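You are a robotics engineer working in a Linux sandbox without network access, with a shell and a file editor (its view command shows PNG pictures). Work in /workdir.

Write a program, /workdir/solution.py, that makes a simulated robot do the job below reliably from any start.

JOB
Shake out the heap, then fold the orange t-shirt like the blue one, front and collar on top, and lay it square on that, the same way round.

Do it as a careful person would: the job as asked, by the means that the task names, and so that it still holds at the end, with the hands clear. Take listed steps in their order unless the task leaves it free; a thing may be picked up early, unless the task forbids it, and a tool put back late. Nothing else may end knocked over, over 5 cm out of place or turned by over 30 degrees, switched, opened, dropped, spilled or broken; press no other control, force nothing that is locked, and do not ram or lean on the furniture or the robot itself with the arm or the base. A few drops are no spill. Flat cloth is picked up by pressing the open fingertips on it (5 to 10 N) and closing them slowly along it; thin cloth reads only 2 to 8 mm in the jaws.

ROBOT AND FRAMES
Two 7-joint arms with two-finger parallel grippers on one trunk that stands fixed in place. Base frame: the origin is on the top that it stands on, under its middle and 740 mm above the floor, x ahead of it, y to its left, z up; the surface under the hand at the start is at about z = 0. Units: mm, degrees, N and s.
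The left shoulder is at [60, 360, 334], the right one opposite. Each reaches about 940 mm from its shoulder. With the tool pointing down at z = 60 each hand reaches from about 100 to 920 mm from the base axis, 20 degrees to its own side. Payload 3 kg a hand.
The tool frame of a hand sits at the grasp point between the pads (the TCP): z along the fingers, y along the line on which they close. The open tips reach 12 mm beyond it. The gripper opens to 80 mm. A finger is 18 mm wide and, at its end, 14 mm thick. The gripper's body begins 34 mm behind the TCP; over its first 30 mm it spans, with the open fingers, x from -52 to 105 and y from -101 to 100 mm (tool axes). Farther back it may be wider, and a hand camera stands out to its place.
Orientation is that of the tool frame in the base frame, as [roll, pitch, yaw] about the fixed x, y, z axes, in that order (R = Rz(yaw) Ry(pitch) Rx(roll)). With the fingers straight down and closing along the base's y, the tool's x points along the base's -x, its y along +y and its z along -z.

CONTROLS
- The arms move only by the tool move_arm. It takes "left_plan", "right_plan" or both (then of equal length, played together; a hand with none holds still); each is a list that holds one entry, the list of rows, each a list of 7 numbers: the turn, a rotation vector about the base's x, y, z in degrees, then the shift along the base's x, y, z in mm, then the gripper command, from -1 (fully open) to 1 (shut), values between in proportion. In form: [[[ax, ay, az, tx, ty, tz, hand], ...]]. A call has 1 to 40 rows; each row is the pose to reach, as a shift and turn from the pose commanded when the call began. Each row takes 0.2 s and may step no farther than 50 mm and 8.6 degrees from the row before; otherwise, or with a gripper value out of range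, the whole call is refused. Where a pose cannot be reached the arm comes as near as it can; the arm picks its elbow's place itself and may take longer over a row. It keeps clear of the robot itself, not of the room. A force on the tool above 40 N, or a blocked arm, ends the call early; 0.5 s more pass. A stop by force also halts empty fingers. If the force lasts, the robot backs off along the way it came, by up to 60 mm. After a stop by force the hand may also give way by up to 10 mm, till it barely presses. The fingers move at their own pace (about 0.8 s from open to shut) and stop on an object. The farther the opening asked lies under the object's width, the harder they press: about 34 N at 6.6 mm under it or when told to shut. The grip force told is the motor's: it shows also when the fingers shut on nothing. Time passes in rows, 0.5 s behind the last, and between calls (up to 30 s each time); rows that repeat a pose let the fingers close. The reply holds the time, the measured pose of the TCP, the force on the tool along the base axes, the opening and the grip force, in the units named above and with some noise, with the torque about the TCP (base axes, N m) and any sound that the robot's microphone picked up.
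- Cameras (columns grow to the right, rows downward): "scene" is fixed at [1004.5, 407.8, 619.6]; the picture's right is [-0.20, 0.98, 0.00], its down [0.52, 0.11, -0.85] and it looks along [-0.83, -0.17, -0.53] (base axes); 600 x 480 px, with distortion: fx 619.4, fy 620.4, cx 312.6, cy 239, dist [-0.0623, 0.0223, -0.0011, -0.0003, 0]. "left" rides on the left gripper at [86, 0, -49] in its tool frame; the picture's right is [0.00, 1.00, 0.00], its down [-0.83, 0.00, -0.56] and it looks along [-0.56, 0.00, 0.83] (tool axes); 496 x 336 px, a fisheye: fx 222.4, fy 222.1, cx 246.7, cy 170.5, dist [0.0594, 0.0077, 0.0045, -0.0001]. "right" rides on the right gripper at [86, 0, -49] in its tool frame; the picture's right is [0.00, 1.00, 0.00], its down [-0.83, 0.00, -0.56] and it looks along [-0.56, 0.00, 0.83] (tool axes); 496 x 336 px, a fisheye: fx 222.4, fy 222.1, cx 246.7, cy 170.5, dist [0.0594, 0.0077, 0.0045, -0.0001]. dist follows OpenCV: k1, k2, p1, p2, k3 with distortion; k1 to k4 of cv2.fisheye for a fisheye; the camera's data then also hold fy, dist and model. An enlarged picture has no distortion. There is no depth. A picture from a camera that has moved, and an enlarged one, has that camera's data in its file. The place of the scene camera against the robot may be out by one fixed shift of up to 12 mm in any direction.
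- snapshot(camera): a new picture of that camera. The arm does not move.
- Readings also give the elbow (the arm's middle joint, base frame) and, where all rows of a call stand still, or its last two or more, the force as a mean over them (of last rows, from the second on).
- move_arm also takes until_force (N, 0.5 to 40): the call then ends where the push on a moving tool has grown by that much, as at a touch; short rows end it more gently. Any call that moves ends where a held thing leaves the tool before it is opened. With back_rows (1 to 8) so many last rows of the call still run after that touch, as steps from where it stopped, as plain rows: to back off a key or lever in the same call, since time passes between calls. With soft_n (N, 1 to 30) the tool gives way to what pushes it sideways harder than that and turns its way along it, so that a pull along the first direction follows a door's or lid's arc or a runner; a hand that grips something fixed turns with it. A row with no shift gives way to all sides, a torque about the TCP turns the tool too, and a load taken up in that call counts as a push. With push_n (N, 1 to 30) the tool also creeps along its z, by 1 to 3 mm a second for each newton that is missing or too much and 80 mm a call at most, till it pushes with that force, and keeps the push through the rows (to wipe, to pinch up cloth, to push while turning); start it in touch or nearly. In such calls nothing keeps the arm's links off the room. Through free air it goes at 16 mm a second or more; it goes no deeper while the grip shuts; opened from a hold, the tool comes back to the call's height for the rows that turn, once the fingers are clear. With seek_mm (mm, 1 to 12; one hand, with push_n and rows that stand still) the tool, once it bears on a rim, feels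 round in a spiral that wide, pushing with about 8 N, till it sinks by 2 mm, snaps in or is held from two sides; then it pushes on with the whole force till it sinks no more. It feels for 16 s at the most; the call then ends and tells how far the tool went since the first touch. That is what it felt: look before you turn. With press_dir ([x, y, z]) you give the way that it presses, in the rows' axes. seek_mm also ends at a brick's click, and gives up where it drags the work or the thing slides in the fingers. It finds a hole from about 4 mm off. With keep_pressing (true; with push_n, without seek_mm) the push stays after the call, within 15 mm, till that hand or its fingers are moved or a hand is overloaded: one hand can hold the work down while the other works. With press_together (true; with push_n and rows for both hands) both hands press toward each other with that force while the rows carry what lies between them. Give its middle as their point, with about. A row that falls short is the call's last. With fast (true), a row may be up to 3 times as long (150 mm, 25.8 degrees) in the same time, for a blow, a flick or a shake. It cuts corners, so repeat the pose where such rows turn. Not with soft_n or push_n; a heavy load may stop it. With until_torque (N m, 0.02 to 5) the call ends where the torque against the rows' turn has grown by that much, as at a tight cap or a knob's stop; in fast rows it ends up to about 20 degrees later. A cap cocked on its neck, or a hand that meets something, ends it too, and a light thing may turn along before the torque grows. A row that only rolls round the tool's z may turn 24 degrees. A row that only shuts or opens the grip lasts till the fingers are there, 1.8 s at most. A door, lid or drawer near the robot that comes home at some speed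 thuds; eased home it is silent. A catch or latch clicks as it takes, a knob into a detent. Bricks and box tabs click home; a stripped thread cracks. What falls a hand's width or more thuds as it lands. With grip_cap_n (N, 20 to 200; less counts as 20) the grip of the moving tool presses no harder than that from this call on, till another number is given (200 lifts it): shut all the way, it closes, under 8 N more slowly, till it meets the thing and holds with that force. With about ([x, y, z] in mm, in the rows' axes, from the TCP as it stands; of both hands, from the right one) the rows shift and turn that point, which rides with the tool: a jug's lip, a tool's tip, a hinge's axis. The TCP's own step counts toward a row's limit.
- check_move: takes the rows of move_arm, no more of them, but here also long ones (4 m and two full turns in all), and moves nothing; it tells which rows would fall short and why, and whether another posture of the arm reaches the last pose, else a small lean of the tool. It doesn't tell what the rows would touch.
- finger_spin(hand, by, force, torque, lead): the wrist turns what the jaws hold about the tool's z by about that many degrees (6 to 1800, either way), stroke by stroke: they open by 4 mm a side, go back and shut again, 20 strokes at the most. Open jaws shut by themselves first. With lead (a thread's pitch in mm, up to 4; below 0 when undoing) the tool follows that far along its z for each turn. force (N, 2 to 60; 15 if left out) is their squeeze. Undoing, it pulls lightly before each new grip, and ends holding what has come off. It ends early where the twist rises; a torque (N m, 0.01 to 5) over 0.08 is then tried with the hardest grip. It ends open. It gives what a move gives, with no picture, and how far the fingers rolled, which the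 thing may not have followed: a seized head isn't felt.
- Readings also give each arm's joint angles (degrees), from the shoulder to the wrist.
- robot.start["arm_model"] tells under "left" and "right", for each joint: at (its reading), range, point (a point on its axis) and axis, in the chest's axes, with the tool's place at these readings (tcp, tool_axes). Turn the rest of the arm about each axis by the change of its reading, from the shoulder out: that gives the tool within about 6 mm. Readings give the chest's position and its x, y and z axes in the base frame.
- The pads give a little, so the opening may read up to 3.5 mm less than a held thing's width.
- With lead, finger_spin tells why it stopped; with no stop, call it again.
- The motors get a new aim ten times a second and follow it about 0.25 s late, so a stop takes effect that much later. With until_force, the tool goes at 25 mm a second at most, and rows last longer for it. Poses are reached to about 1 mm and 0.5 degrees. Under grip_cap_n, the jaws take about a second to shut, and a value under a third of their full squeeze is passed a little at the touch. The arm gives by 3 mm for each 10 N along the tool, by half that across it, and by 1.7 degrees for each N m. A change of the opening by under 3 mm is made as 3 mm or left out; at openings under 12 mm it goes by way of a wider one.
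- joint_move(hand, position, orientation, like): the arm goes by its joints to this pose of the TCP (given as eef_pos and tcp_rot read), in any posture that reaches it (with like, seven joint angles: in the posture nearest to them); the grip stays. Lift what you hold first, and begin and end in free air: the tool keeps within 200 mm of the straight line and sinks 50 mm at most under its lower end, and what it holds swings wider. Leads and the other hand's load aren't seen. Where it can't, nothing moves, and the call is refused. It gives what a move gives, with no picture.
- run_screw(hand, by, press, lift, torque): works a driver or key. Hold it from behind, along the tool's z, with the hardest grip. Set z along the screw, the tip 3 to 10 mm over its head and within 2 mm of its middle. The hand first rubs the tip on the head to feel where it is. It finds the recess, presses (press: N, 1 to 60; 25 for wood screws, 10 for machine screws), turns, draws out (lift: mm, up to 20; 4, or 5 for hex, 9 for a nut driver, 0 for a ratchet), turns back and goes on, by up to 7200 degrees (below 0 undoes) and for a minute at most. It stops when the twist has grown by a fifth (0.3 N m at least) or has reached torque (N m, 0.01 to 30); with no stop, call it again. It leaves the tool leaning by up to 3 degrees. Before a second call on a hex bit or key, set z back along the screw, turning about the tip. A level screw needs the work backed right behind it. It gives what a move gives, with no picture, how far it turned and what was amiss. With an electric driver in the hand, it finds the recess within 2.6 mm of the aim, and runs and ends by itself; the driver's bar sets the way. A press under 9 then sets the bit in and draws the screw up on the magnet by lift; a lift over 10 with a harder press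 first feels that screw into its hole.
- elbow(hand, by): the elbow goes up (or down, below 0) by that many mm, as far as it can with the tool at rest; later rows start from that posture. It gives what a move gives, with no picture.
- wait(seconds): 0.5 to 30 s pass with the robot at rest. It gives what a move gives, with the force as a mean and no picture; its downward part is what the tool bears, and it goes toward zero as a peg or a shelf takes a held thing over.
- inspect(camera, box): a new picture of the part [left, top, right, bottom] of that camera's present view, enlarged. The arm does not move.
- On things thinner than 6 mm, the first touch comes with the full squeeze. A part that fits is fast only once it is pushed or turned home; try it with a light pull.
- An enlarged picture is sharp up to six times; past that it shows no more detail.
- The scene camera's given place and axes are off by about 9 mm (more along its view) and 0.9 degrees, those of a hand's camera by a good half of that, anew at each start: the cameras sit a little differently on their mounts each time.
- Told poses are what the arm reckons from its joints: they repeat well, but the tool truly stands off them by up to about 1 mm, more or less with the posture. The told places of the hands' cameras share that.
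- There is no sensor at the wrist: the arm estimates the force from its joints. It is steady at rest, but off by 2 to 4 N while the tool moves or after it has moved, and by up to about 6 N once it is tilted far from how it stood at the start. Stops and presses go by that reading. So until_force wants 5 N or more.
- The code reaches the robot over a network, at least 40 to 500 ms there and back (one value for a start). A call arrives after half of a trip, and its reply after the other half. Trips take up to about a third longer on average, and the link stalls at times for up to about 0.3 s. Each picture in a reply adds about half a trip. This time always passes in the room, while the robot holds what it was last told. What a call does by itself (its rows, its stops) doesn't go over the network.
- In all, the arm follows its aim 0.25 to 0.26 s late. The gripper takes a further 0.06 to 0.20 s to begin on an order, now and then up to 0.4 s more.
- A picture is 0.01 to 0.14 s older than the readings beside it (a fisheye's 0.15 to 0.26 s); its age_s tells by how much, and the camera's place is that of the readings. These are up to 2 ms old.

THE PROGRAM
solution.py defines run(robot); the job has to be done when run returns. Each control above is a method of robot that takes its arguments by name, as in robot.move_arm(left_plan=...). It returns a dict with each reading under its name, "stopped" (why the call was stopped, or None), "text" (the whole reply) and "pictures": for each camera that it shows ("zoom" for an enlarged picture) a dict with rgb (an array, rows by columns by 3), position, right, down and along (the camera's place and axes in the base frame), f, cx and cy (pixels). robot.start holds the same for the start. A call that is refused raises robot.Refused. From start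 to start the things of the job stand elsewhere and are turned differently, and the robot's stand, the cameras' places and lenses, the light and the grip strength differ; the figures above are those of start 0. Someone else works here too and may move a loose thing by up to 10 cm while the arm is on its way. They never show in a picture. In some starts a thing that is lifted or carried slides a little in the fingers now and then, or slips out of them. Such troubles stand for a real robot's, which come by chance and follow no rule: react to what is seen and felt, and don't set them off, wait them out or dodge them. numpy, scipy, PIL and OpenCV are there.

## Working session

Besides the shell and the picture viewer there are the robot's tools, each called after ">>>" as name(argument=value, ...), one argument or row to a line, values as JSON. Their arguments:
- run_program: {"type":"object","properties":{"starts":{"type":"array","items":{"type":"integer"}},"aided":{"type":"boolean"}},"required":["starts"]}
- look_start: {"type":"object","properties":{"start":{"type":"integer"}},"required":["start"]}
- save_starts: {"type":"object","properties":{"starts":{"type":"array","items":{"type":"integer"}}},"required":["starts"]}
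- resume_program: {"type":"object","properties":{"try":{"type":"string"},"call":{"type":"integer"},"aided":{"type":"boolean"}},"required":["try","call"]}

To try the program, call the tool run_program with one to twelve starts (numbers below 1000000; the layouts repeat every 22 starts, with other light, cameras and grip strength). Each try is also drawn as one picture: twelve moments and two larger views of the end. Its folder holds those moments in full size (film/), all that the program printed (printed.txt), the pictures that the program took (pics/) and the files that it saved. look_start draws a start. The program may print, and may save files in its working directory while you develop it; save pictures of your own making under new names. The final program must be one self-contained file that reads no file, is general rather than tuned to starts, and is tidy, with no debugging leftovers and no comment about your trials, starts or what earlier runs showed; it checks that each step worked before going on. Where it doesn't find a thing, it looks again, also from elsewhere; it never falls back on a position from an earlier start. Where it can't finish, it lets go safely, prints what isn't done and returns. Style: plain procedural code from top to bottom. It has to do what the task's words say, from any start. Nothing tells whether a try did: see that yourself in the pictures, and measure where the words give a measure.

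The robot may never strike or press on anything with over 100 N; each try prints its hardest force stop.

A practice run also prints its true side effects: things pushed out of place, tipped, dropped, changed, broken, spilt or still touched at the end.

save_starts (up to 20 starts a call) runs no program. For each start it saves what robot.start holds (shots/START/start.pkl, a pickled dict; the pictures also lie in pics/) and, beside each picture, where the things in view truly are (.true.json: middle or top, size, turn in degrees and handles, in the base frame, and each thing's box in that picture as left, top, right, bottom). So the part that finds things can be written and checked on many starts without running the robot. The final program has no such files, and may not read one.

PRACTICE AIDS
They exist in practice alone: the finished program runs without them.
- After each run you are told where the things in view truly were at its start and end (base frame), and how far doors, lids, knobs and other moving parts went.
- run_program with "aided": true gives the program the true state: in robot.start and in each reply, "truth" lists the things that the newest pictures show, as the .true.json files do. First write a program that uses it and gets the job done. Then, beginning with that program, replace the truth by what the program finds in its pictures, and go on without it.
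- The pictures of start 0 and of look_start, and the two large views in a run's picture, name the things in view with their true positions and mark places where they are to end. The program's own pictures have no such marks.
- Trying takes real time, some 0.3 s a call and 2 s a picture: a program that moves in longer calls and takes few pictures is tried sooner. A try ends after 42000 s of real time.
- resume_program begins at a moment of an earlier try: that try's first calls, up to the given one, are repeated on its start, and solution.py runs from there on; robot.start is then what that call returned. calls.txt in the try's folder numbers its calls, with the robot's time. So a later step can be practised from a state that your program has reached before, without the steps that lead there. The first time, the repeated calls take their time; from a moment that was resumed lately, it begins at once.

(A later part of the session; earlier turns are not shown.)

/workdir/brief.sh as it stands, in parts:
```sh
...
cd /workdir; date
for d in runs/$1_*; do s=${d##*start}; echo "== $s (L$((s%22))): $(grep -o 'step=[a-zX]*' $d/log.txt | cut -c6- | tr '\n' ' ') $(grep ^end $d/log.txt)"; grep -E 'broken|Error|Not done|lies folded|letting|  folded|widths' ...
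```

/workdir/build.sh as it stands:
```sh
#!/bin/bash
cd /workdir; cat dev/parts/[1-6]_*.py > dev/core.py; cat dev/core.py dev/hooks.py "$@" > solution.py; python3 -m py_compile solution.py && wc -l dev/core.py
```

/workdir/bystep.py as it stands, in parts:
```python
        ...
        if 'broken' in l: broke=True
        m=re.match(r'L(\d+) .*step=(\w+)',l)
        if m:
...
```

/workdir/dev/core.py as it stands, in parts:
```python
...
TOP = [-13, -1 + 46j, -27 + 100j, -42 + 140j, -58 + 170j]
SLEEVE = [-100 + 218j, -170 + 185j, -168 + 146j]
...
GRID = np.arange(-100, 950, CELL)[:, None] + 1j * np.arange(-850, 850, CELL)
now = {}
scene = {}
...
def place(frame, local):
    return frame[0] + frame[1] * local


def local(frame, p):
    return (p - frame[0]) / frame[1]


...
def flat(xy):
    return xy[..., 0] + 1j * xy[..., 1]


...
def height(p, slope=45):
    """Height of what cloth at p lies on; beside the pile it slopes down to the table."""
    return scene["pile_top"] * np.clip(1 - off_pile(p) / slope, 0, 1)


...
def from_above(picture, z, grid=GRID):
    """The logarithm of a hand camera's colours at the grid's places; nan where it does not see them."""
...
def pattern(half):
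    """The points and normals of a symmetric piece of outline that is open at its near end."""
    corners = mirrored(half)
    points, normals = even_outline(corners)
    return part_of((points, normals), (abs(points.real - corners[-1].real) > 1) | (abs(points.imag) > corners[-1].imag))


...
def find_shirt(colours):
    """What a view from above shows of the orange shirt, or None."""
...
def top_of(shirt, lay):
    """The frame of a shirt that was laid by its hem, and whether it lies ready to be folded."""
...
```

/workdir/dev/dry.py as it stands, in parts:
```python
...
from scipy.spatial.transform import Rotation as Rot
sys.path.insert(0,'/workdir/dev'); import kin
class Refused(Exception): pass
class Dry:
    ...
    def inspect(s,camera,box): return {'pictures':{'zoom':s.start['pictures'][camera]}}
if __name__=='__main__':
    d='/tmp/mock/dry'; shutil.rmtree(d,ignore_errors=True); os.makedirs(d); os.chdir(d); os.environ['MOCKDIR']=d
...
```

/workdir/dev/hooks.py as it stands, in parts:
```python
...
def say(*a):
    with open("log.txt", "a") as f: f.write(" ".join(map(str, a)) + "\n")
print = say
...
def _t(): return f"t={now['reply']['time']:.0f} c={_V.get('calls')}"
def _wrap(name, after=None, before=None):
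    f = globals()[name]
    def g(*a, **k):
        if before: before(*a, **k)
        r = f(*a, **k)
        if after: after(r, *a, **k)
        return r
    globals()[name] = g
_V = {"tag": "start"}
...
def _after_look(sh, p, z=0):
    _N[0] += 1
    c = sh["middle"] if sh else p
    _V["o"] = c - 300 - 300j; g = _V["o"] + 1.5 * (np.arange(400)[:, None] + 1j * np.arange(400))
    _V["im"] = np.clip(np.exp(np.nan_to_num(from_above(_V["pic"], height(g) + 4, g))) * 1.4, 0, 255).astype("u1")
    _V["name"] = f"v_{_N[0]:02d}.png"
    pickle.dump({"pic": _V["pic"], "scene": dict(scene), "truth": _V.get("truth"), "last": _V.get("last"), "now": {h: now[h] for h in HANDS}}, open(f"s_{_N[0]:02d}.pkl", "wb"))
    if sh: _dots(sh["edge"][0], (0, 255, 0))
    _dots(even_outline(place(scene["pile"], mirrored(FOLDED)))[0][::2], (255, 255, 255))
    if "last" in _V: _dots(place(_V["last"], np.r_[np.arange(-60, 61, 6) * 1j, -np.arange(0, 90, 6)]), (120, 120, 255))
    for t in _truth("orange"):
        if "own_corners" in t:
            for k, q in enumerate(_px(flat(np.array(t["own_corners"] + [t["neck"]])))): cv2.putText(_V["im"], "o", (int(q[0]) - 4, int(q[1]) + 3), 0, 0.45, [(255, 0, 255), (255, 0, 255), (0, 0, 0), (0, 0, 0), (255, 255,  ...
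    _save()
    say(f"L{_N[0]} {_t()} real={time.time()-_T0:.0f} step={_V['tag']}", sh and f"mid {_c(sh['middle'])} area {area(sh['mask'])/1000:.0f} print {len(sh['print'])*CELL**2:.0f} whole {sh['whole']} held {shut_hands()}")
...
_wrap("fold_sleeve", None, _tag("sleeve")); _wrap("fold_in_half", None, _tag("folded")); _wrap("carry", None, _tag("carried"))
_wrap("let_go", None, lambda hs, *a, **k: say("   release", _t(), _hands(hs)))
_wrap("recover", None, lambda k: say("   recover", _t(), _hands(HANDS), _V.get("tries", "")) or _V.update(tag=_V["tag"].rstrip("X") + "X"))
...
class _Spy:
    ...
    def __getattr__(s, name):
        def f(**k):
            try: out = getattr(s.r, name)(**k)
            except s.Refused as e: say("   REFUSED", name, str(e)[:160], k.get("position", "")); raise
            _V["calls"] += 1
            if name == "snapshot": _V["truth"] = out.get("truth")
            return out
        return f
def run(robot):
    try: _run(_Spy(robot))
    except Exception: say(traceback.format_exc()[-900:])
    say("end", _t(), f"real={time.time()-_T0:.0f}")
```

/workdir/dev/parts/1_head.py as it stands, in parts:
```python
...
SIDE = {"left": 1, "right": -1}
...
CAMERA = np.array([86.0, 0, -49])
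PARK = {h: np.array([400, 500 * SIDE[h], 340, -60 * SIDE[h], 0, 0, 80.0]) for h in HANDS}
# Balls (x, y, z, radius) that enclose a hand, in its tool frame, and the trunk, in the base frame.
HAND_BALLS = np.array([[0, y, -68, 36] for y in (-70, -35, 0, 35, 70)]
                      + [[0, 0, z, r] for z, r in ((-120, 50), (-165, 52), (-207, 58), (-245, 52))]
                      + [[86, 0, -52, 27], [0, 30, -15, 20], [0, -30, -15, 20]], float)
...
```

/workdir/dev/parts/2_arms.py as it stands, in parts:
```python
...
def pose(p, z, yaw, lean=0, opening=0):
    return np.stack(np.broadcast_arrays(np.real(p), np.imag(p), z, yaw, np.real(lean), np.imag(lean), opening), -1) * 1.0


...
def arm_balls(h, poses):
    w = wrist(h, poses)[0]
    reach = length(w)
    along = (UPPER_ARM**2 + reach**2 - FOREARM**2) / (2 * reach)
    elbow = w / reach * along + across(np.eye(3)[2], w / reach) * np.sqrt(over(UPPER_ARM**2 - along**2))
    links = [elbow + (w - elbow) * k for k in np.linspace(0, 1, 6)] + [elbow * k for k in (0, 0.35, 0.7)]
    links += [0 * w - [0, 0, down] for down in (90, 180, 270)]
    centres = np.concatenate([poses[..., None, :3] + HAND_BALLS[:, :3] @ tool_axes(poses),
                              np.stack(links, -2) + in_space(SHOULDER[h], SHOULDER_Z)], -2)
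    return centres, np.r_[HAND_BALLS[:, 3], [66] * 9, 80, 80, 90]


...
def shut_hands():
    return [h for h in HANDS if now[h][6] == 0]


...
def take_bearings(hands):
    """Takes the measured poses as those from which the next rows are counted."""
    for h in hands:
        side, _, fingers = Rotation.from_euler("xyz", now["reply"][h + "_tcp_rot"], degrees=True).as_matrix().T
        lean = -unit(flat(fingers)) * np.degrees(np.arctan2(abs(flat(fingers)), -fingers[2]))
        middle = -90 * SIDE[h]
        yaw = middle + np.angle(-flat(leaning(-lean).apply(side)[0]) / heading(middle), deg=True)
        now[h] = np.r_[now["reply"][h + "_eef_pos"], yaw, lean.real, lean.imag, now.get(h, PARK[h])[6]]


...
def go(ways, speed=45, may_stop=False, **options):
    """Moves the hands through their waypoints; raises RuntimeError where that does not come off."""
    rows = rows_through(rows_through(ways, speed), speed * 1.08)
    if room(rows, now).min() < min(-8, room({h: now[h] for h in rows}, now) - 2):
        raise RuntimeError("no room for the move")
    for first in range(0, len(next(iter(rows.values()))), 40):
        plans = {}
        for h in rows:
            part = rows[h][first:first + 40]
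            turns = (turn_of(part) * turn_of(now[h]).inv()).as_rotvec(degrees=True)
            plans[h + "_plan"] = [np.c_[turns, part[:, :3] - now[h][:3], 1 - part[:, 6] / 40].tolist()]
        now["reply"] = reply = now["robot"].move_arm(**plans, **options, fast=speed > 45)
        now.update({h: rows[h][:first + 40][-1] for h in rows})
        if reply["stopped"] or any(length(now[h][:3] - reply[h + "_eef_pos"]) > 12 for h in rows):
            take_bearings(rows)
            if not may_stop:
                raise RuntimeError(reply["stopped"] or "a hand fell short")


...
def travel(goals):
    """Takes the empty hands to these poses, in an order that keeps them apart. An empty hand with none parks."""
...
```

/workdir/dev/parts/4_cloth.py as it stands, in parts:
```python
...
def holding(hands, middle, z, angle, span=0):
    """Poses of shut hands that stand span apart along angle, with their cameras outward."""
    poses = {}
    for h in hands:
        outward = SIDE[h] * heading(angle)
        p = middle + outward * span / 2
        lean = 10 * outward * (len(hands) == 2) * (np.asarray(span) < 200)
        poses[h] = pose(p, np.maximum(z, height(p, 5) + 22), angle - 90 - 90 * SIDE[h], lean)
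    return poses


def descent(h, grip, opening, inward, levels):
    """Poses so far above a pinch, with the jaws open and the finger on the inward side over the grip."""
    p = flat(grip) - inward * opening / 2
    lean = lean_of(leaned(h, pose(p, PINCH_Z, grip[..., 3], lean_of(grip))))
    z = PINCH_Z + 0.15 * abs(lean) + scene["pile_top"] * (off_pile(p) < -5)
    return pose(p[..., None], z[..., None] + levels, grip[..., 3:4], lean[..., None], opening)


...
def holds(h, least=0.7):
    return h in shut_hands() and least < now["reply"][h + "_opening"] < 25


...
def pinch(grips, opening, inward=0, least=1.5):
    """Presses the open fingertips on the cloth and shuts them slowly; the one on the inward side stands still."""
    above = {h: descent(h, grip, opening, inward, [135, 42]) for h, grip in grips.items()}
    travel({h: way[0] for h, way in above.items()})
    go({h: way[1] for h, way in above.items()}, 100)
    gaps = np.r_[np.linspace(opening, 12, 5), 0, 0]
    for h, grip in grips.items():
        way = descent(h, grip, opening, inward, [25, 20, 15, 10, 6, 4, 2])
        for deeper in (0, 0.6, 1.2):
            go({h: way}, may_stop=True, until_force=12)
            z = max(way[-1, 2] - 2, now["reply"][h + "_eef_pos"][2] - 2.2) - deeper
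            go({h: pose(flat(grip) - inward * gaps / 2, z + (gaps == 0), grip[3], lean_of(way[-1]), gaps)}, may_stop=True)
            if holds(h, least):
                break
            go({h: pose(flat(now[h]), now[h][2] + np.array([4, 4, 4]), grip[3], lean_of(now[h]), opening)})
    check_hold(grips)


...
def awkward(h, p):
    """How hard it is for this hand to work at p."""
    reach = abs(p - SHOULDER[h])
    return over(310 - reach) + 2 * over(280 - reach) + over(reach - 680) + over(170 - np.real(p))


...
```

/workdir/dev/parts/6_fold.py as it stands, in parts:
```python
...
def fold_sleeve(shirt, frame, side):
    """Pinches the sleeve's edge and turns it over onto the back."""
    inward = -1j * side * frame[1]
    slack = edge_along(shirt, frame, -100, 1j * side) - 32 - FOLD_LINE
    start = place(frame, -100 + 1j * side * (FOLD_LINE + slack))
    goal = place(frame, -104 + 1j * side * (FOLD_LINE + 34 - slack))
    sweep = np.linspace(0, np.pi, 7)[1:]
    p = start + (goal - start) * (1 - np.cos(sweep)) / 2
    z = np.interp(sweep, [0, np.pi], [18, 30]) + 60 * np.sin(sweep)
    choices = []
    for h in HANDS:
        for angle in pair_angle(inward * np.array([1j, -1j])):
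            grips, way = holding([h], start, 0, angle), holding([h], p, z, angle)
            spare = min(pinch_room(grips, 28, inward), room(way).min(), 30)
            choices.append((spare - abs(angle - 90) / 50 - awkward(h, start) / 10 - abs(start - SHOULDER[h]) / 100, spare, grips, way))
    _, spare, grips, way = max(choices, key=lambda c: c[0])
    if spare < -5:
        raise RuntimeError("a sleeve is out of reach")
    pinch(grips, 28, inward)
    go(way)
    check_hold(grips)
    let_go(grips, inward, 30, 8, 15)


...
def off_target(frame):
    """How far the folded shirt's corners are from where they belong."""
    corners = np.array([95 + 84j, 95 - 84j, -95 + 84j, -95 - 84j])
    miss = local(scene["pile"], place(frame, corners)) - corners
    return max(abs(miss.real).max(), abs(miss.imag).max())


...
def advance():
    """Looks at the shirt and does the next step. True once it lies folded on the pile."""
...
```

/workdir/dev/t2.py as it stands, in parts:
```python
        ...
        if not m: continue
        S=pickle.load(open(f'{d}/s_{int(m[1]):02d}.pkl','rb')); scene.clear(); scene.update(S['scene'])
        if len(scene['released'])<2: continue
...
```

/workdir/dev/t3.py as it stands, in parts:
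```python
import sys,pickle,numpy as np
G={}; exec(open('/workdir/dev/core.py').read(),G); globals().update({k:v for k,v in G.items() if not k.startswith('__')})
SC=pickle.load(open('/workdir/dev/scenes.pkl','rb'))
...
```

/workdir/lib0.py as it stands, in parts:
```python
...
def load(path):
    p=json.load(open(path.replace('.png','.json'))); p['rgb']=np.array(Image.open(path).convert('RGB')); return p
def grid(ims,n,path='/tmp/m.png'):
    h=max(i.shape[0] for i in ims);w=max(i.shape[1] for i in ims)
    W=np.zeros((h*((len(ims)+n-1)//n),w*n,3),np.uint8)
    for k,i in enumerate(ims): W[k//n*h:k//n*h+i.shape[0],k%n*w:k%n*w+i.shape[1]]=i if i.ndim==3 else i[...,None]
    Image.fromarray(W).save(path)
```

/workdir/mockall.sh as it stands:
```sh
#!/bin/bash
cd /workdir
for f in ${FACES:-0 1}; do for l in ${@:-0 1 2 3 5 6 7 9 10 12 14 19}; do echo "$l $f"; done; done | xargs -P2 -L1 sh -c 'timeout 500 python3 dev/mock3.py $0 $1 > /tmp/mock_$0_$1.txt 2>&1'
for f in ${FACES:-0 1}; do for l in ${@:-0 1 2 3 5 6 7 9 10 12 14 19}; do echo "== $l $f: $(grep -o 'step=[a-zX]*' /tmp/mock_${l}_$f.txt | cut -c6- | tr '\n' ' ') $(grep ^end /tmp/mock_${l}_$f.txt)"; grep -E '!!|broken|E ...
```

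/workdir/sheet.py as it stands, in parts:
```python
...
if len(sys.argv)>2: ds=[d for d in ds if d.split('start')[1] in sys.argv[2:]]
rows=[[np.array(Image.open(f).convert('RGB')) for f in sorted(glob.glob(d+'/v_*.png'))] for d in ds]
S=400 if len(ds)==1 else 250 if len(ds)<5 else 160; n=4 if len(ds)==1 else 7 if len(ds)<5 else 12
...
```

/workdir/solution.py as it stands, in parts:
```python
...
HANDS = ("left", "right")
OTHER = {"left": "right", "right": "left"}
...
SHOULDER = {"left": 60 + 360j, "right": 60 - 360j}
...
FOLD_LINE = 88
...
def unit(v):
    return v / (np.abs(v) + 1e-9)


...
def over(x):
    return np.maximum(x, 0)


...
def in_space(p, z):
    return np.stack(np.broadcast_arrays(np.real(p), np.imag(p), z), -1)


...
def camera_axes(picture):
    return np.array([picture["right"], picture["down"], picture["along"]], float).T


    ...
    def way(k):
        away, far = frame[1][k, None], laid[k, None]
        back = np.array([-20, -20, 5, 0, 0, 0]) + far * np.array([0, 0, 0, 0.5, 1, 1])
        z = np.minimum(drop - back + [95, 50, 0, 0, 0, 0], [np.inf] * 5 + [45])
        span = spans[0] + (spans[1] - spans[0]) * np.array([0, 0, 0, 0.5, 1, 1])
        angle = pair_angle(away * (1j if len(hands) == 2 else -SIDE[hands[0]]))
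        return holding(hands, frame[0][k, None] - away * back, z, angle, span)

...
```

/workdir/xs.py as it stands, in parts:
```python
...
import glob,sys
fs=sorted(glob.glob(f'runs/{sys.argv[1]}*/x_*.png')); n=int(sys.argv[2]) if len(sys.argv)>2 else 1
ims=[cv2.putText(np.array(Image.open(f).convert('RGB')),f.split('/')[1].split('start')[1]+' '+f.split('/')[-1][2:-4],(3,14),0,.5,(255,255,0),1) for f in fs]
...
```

View /tmp/m.png

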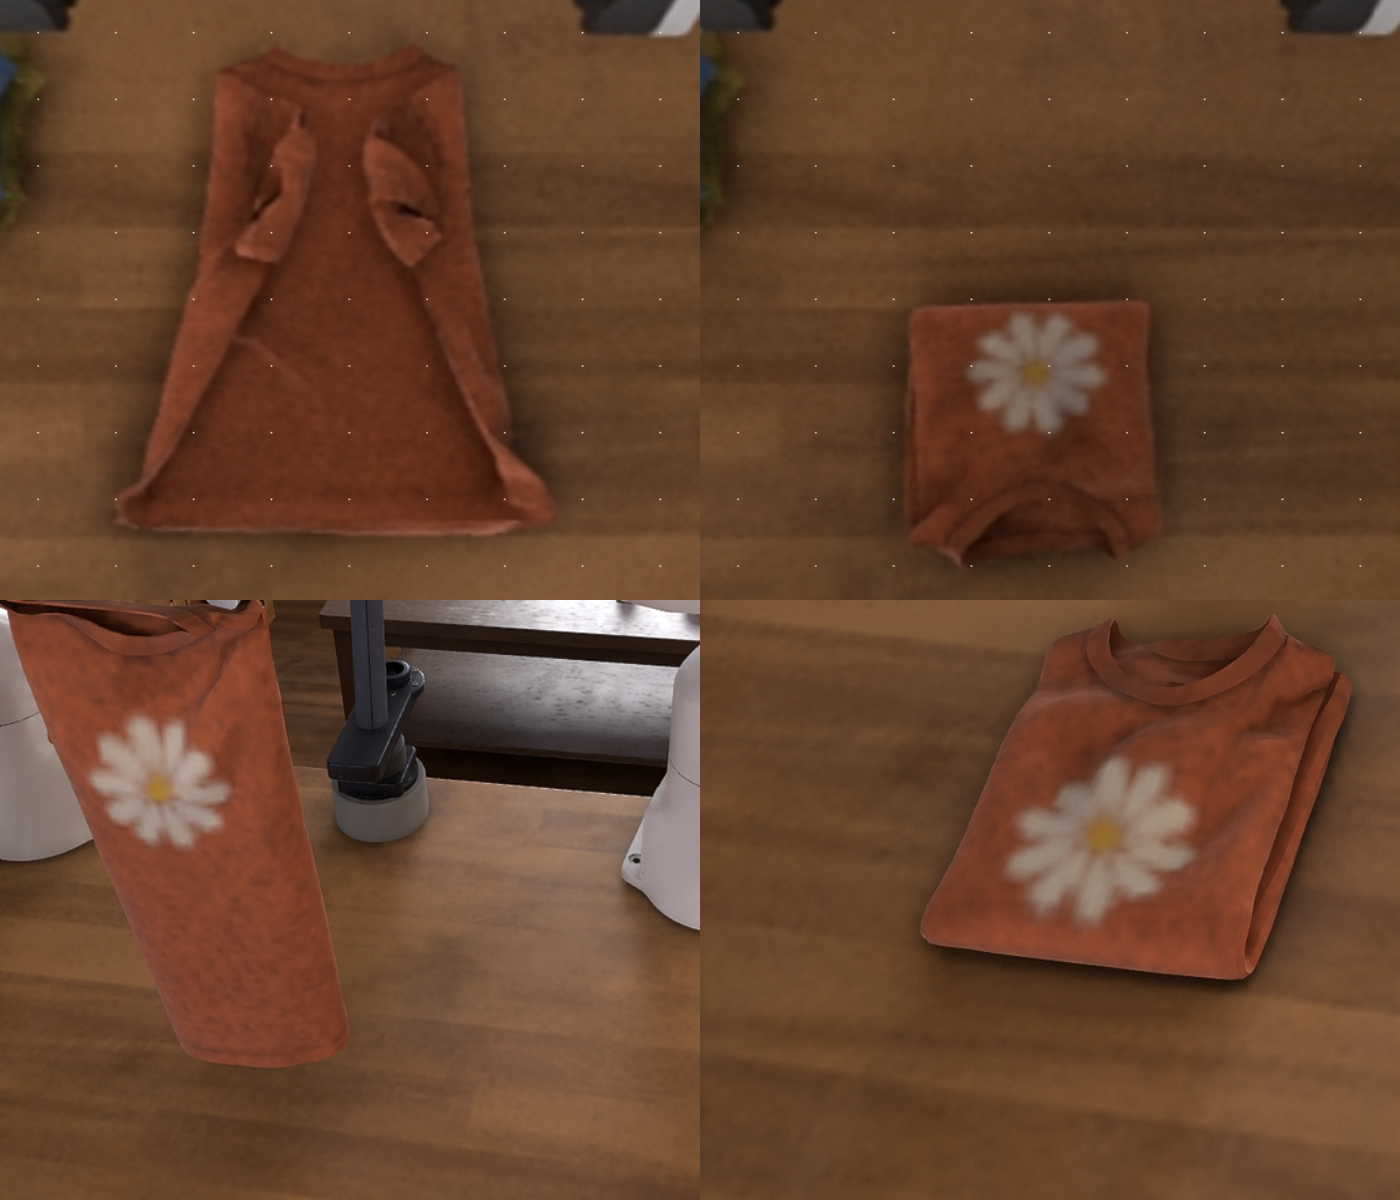

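```bash
cd /workdir; cat > dev/t4.py <<'EOF'
import pickle,numpy as np,glob,re,sys,cv2
sys.path.insert(0,'/workdir'); from lib0 import grid
G={}; exec(open('/workdir/dev/core.py').read(),G); globals().update(G)
def looks(t,steps):
    for d in sorted(glob.glob(f'/workdir/runs/{t}_*')):
        for l in open(d+'/log.txt'):
            m=re.match(r'L(\d+) .*step=(\w+)',l)
            if m and m[2] in steps:
                s=pickle.load(open(f'{d}/s_{int(m[1]):02d}.pkl','rb')); scene.clear(); scene.update(s['scene']); now.update(s['now'])
                sh=find_shirt(from_above(s['pic'],height(GRID)+4))
                T=[t for t in s['truth'] or [] if 'orange' in t['name']]
                yield d.split('start')[1]+' L'+m[1],s,sh,T and T[0]
def top_view(s,frame,x0=60,x1=-400,half=240,k=1.0,z=4):
    g=place(frame,np.arange(x0,x1,-k)[:,None]+1j*np.arange(half,-half,-k))
    im=np.exp(np.nan_to_num(from_above(s['pic'],height(g)+z,g))); im=np.clip(im*200/np.percentile(im[...,0],95),0,255).astype('u1')
    def px(p): q=local(frame,p); return (int(round((half-q.imag)/k)),int(round((x0-q.real)/k)))
    return im,px
if __name__=='__main__':
    ims=[]
    for name,s,sh,T in looks('029',['hem']):
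        fr,ready=top_of(sh,s['last'])
        P=local(fr,flat(np.array(T['own_corners']+[T['neck']])))
        print(name,ready,np.round(P).tolist(),T['neck'][2])
        im,px=top_view(s,fr,40,-240)
        for p in pattern(TOP+SLEEVE)[0]: cv2.circle(im,px(place(fr,p)),1,(0,255,0))
        for p in place(fr,P): cv2.circle(im,px(p),4,(255,255,255))
        ims.append(cv2.putText(im,name,(3,14),0,.5,(255,255,0),1))
    grid(ims,3)
EOF
python3 dev/t4.py
```

```text
274 L10 True [(-323-146j), (-327+135j), (-70+158j), (-62-151j), (-4+4j)] 4.0
44 L10 True [(-308-144j), (-287+100j), (-62+146j), (-62-176j), (2+4j)] 8.0
45 L9 False [(-348+143j), (-320-130j), (-79-194j), (-88+219j), (-10-1j)] 2.0
45 L13 True [(-300-157j), (-327+118j), (-64+161j), (-52-145j), (-0+12j)] 9.0
46 L7 True [(-320-151j), (-313+138j), (-61+138j), (-79-206j), (-7+6j)] 2.0
46 L13 True [(-313-144j), (-317+143j), (-60+152j), (-88-179j), (-6-0j)] 3.0
47 L15 True [(-172-145j), (-165+132j), (-58+198j), (-64-153j), (-9+3j)] 3.0
49 L13 True [(-294-139j), (-313+132j), (-108+215j), (-80-213j), (-5+8j)] 6.0
50 L10 True [(-288-148j), (-290+121j), (-59+123j), (-61-199j), (2+10j)] 8.0
50 L16 True [(-310-150j), (-295+102j), (-120+159j), (-70-204j), (-1+22j)] 4.0
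53 L7 False [(-154-138j), (-81-151j), (21+103j), (-151+152j), (-126+215j)] 2.0
58 L12 False [(-281+147j), (-260-122j), (-52-124j), (-85+205j), (-16-11j)] 2.0
63 L7 True [(-302-150j), (-284+112j), (-84+214j), (-90-215j), (-12+6j)] 5.0
```

View /tmp/m.png

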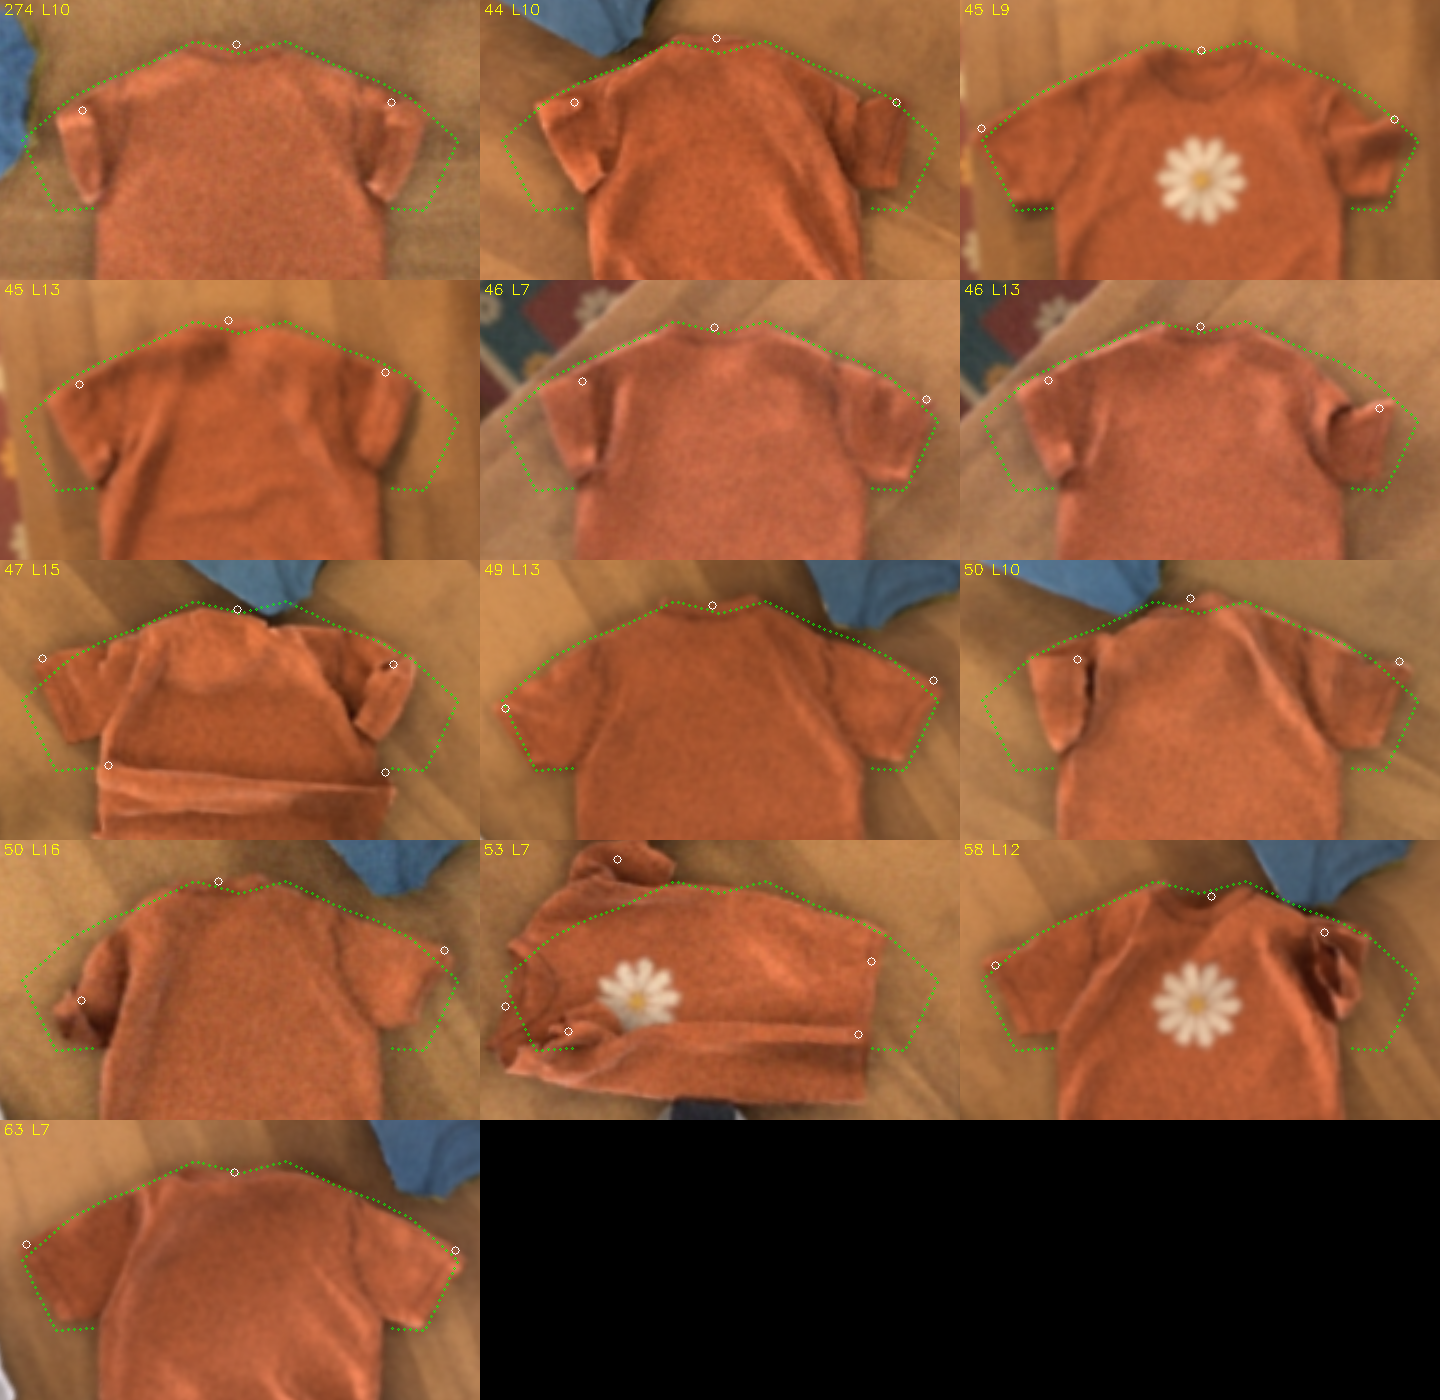

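```bash
cd /workdir; python3 - <<'EOF'
p='dev/parts/1_head.py'; s=open(p).read()
s=s.replace("np.array([400, 500 * SIDE[h], 340, -60 * SIDE[h], 0, 0, 80.0])","np.array([380, 640 * SIDE[h], 340, -50 * SIDE[h], 0, 0, 80.0])")
s=s.replace("np.r_[HAND_BALLS[:, 3], [66] * 9, 80, 80, 90]","np.r_[HAND_BALLS[:, 3], 84, 84, 80, 76, 70, 66, [70] * 3, 80, 80, 90]")
s=s.replace("""        now[h] = np.r_[now["reply"][h + "_eef_pos"], yaw, lean.real, lean.imag, now.get(h, PARK[h])[6]]
""","""        opening = now["reply"][h + "_opening"] * (now["reply"][h + "_finger_force"] < 4)
        now[h] = np.r_[now["reply"][h + "_eef_pos"], yaw, lean.real, lean.imag, min(opening, 80)]
""") if False else s
open(p,'w').write(s)
p='dev/parts/2_arms.py'; s=open(p).read()
s=s.replace("np.r_[HAND_BALLS[:, 3], [66] * 9, 80, 80, 90]","np.r_[HAND_BALLS[:, 3], 84, 84, 80, 76, 70, 66, [70] * 3, 80, 80, 90]")
open(p,'w').write(s)
EOF
grep -n '84, 84' dev/parts/*.py; grep -n 'now.get' dev/parts/*.py; sed -n 70,80p runs/029_start46/calls.txt; grep -h 'step=hem' runs/029_start{44,46,47,49,50,274}/log.txt | cut -c1-50; grep -h -m3 -o 'finger_force[^,]*' runs/0*/printed.txt | head
```

```text
dev/parts/2_arms.py:60:    return centres, np.r_[HAND_BALLS[:, 3], 84, 84, 80, 76, 70, 66, [70] * 3, 80, 80, 90]
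dev/parts/2_arms.py:100:        now[h] = np.r_[now["reply"][h + "_eef_pos"], yaw, lean.real, lean.imag, now.get(h, PARK[h])[6]]
70 160.4 s move_arm
71 163.3 s joint_move
72 166.9 s joint_move
73 168.2 s wait
74 168.5 s snapshot
75 171.7 s joint_move
76 174.9 s joint_move
77 176.4 s move_arm
78 179.1 s move_arm
79 181.3 s move_arm
80 183.2 s move_arm
L10 t=225 c=100 real=1836 step=hem mid (243,-76) a
L7 t=167 c=74 real=1229 step=hem mid (441,-23) are
L13 t=339 c=147 real=2310 step=hem mid (442,-30) a
L15 t=347 c=154 real=3072 step=hem mid (166,24) ar
L13 t=300 c=127 real=2167 step=hem mid (233,95) ar
L10 t=202 c=101 real=1586 step=hem mid (229,-57) a
L16 t=357 c=171 real=2784 step=hem mid (218,78) ar
L10 t=210 c=100 real=1598 step=hem mid (446,-11) a
finger_force: 0.2
finger_force: 0.1
finger_force'
finger_force'
```

```bash
cd /workdir; python3 - <<'EOF'
p='dev/parts/2_arms.py'; s=open(p).read()
s=s.replace("""        now[h] = np.r_[now["reply"][h + "_eef_pos"], yaw, lean.real, lean.imag, now.get(h, PARK[h])[6]]
""","""        opening = min(now["reply"][h + "_opening"], 80)
        now[h] = np.r_[now["reply"][h + "_eef_pos"], yaw, lean.real, lean.imag, opening * (opening > 20)]
""")
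s=s.replace("""                raise RuntimeError(reply["stopped"] or "a hand fell short")""","""                raise RuntimeError(reply["stopped"] or "a hand fell short")""")
open(p,'w').write(s)
p='dev/parts/4_cloth.py'; s=open(p).read()
s=s.replace("""        lean = 10 * outward * (len(hands) == 2) * (np.asarray(span) < 200)
""","""        lean = outward * (len(hands) == 2) * (np.asarray(span) < 200) * np.clip((abs(p - SHOULDER[h]) - 390) / 8, 0, 10)
""")
s=s.replace("""least < now["reply"][h + "_opening"] < 25""","""least < now["reply"][h + "_opening"]""")
s=s.replace("""    above = {h: descent(h, grip, opening, inward, [135, 42]) for h, grip in grips.items()}
    travel({h: way[0] for h, way in above.items()})
    go({h: way[1] for h, way in above.items()}, 100)
""","""    above = {h: descent(h, grip, opening, inward, [135, 42]) for h, grip in grips.items()}
    aside = {h: flat(grip) - np.mean([flat(g) for g in grips.values()]) for h, grip in grips.items()}
    travel({h: way[0] + pose(unit(aside[h]) * over(150 - abs(aside[h])), 0, 0) for h, way in above.items()})
    go(above, 100)
""")
s=s.replace("""    return over(310 - reach) + 2 * over(280 - reach) + over(reach - 680) + over(170 - np.real(p))""",
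"""    cramped = over(310 - reach) + 2 * over(280 - reach) + 3 * over(260 - abs(p - SHOULDER[OTHER[h]]))
    return cramped + over(reach - 680) + over(170 - np.real(p))""")
open(p,'w').write(s)
p='dev/parts/6_fold.py'; s=open(p).read()
s=s.replace("(FOLD_LINE + 34 - slack)","(FOLD_LINE - 2 - slack)")
open(p,'w').write(s)
p='dev/hooks.py'; s=open(p).read()
s=s.replace('''            if name == "snapshot"''','''            if "short" in out.get("text", ""): say("   TEXT", out["text"][max(0, out["text"].index("short") - 60):][:260].replace("\\n", " "))
            if name == "snapshot"''')
s=s.replace('''_wrap("let_go", None''','''def _shot(tag):
    if _MOCK or not _V.get("film"): return
    p = np.mean([now[h][:3] for h in shut_hands()], 0) - [0, 0, 120] if shut_hands() else in_space(scene["shirt"], 40)
    c = _V["scenecam"]; x, y, d = (p - c["position"]) @ camera_axes(c); r = c["f"] * (260 if shut_hands() else 160) / d
    u, v = np.clip(c["cx"] + c["f"] * x / d, r, 600 - r), np.clip(c["cy"] + c["f"] * y / d, min(r, 240), 480 - min(r, 240))
    z = now["robot"].inspect(camera="scene", box=[int(u - r), max(0, int(v - r)), int(u + r), min(480, int(v + r))])["pictures"]["zoom"]["rgb"]
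    _V["k"] = _V.get("k", 0) + 1; cv2.imwrite(f"x_{_V['k']:02d}{tag}.png", z[..., ::-1])
_wrap("lift", lambda *a: _V["tag"] == "folded" and _shot("hang"))
_wrap("let_go", lambda *a: _V["tag"] in ("folded", "carried") and _shot("done"), lambda *a: _V["tag"] in ("folded", "carried") and _shot("laid"))
_wrap("let_go", None''')
s=s.replace('''def run(robot):
    try: _run''','''def run(robot):
    if "scene" in robot.start.get("pictures", {}): _V["scenecam"] = robot.start["pictures"]["scene"]; _V["film"] = True
    try: _run''')
open(p,'w').write(s)
EOF
cat > res.py <<'EOF'
# res.py try:start:L ... [-- extra.py] : builds solution.py that resumes at those looks; prints the call numbers
import sys,pickle,re,subprocess,numpy as np,json,glob
args=sys.argv[1:]; extra=args[args.index('--')+1:] if '--' in args else []; args=args[:args.index('--')] if extra else args
S={}
for a in args:
    t,st,L=a.split(':'); d=f'runs/{t}_start{st}'; s=pickle.load(open(f'{d}/s_{int(L):02d}.pkl','rb'))
    l=[l for l in open(d+'/log.txt') if l.startswith(f'L{L} ')][0]; c=int(re.search(r'c=(\d+)',l)[1])-1
    calls={int(x.split()[0]):x.split() for x in open(d+'/calls.txt')}; off=s.get('call0',0); c+=off
    assert calls[c][3]=='wait',calls[c]
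    cam=json.load(open(sorted(glob.glob(f'runs/*_start{st}/pics/000_scene.json')+glob.glob(f'shots/{int(st)%22}/pics/*scene.json'))[0]))
    S[float(calls[c][1])]={'scene':s['scene'],'last':s['last'],'call':c,'cam':{k:cam[k] for k in('position','right','down','along','f','cx','cy')}}
    print(f'{t}_start{st} call {c}')
open('/tmp/res_snip.py','w').write(f'''
_S = pickle.loads({pickle.dumps(S)!r})
def _after_folded2(r, sh):
    if r is None or off_target(r) < 20 or _V["tag"] == "carried" or abs(r[0] - scene["pile"][0]) < 100: raise SystemError("experiment over")
_wrap("folded_frame", _after_folded2)
def _no(*a, **k): raise SystemError("would spread")
def run(robot):
    s = _S[min(_S, key=lambda t: abs(t - robot.start["time"]))]
    robot = _Spy(robot); _V.update(last=s["last"], scenecam=s["cam"], film=True, tag="resumed")
    scene.update(s["scene"]); now.update(robot=robot, reply=robot.start, dice=np.random.default_rng(0)); take_bearings(HANDS)
    try:
        experiment()
    except Exception: say(traceback.format_exc()[-300:])
    say("end", _t(), f"real={{time.time()-_T0:.0f}}")
def experiment():
    global spread_anyhow, spread_by_sleeve
    spread_anyhow = spread_by_sleeve = _no
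    while not advance(): pass
''')
subprocess.run(['./build.sh','/tmp/res_snip.py']+extra)
EOF
./build.sh; FACES=0 ./mockall.sh 0 2 3 5 19; python3 res.py 029:50:10 029:46:7
```

```text
1158 dev/core.py
== 0 0: start line line line tips tips hem sleeve folded  end t=208 c=115 real=10
== 2 0: start line line line tips tips hem sleeve folded carried  end t=230 c=125 real=11
== 3 0: start line line line tips tips hem sleeve folded  end t=217 c=119 real=10
!! call 48 gap -5 pole 45  row 4/10 ['left'] L7[196.  24. 374.] R10[197. -65. 336.] q3 [7, 29]
== 5 0: start line line line tips tips hem sleeve folded  end t=207 c=115 real=10
== 19 0: start line line line tips tips hem sleeve folded  end t=207 c=115 real=9
1158 dev/core.py
029_start50 call 100
029_start46 call 73
```

>>> resume_program(
  try="029_start50",
  call=100,
  aided=true,
)

```text
start 50: the program ran to its end; ended at 285 s after 46 calls; force stops 0; side effects: none; picture: runs/031_start50/film.png
truly, at the start (base frame, mm): orange t-shirt middle [367.0, 222.0, 33.0], its own corners (two of the hem, then the upper outer ends) [[318.0, 130.0, 3.0], [387.0, 186.0, 1.0], [466.0, 213.0, 4.0], [277.0, 268.0, 1.0]], the middle of its top edge [408.0, 314.0, 11.0], 23% lying open; folded blue t-shirt middle [513.0, -7.0, 30.0], turned 146.0 degrees; folded yellow t-shirt middle [517.0, -17.0, 10.0], turned 144.0 degrees
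truly, at the end (base frame, mm): orange t-shirt middle [521.0, 14.0, 51.0], its own corners (two of the hem, then the upper outer ends) [[483.0, -70.0, 50.0], [424.0, -25.0, 45.0], [499.0, 102.0, 45.0], [538.0, -76.0, 55.0]], the middle of its top edge [477.0, -30.0, 72.0], 30% lying open; folded blue t-shirt middle [525.0, -8.0, 30.0], turned 144.0 degrees
```

```bash
cd /workdir; cat > last.sh <<'EOF'
#!/bin/bash
# last.sh [n-th last] : log and pictures of the last try
cd /workdir; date; d=$(ls -d runs/* | sort | tail -${1:-1} | head -1); echo $d; cut -c1-200 $d/log.txt
python3 - $d <<'PY'
from lib0 import *
import sys,glob
d=sys.argv[1]; fs=sorted(glob.glob(d+'/v_*.png'))+sorted(glob.glob(d+'/x_*.png'))+sorted(glob.glob(d+'/z_*.png'))
ims=[]
for f in fs:
    i=np.array(Image.open(f).convert('RGB')); k=430/max(i.shape[:2]); i=cv2.resize(i,None,fx=k,fy=k,interpolation=cv2.INTER_AREA if k<1 else cv2.INTER_CUBIC)
    o=np.zeros((430,430,3),'u1'); o[:i.shape[0],:i.shape[1]]=i[:430,:430]; ims.append(cv2.putText(o,f.split('/')[-1][:-4],(3,14),0,.5,(255,255,0),1))
grid(ims,4 if len(ims)>6 else 3)
PY
EOF
./last.sh
```

```text
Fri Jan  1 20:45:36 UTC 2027
runs/031_start50
   pile (506,-6)@-124 []
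L1 t=206 c=4 real=997 step=resumed mid (228,-57) area 97 print 0 whole True held []
   fit 87 0.88 (391,-96)@-16
   top (9,9)@-1 True [[173, 164, 156], [210, 200, 186]]
   pinch t=220 c=9 l[331, 58, 16, -16, 0, 0] op 4.2 [z16.8 F4 4.2]
   release t=222 c=10 l[303, -27, 30, -16, 0, 0] op 4.2
   REFUSED joint_move it found no way there; nothing moved [246.14577839669423, -244.23608487402214, 148.4]
   pinch t=232 c=15 l[250, -231, 15, -16, 0, 0] op 3.5 [z16.0 F2 3.5]
   release t=234 c=16 l[290, -74, 30, -16, 0, 0] op 3.5
L2 t=244 c=21 real=1117 step=sleeve mid (223,-41) area 65 print 0 whole True held []
   widths [[120, 112, 102], [76, 73, 73]] (384,-110)@-19
   pinch t=266 c=31 l[365, -27, 16, -109, 3, 9] op 3.1 r[319, -163, 15, 71, 0, 0] op 3.8 [z46.2 F5 STOP 0.0] [z18.3 F6 3.1] [z16.6 F4 3.8]
   pile (525,-5)@-126 [([525.0, -8.0, 30.0], 144.0), ([531.0, -15.0, 10.0], 145.0)]
   release t=275 c=37 l[438, -1, 81, -36, -8, 6] op 2.4 r[554, -87, 81, 144, 8, -6] op 3.8
L3 t=283 c=44 real=1322 step=folded mid (517,18) area 38 print 5112 whole True held []
   folded None size 212 221
 None or off_target(r) < 20 or _V["tag"] == "carried" or abs(r[0] - scene["pile"][0]) < 100: raise SystemError("experiment over")
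                                                                                                        ^^^^^^^^^^^^^^^^^^^^^^^^^^^^^^^^^^^^
SystemError: experiment over

end t=283 c=45 real=1323
```

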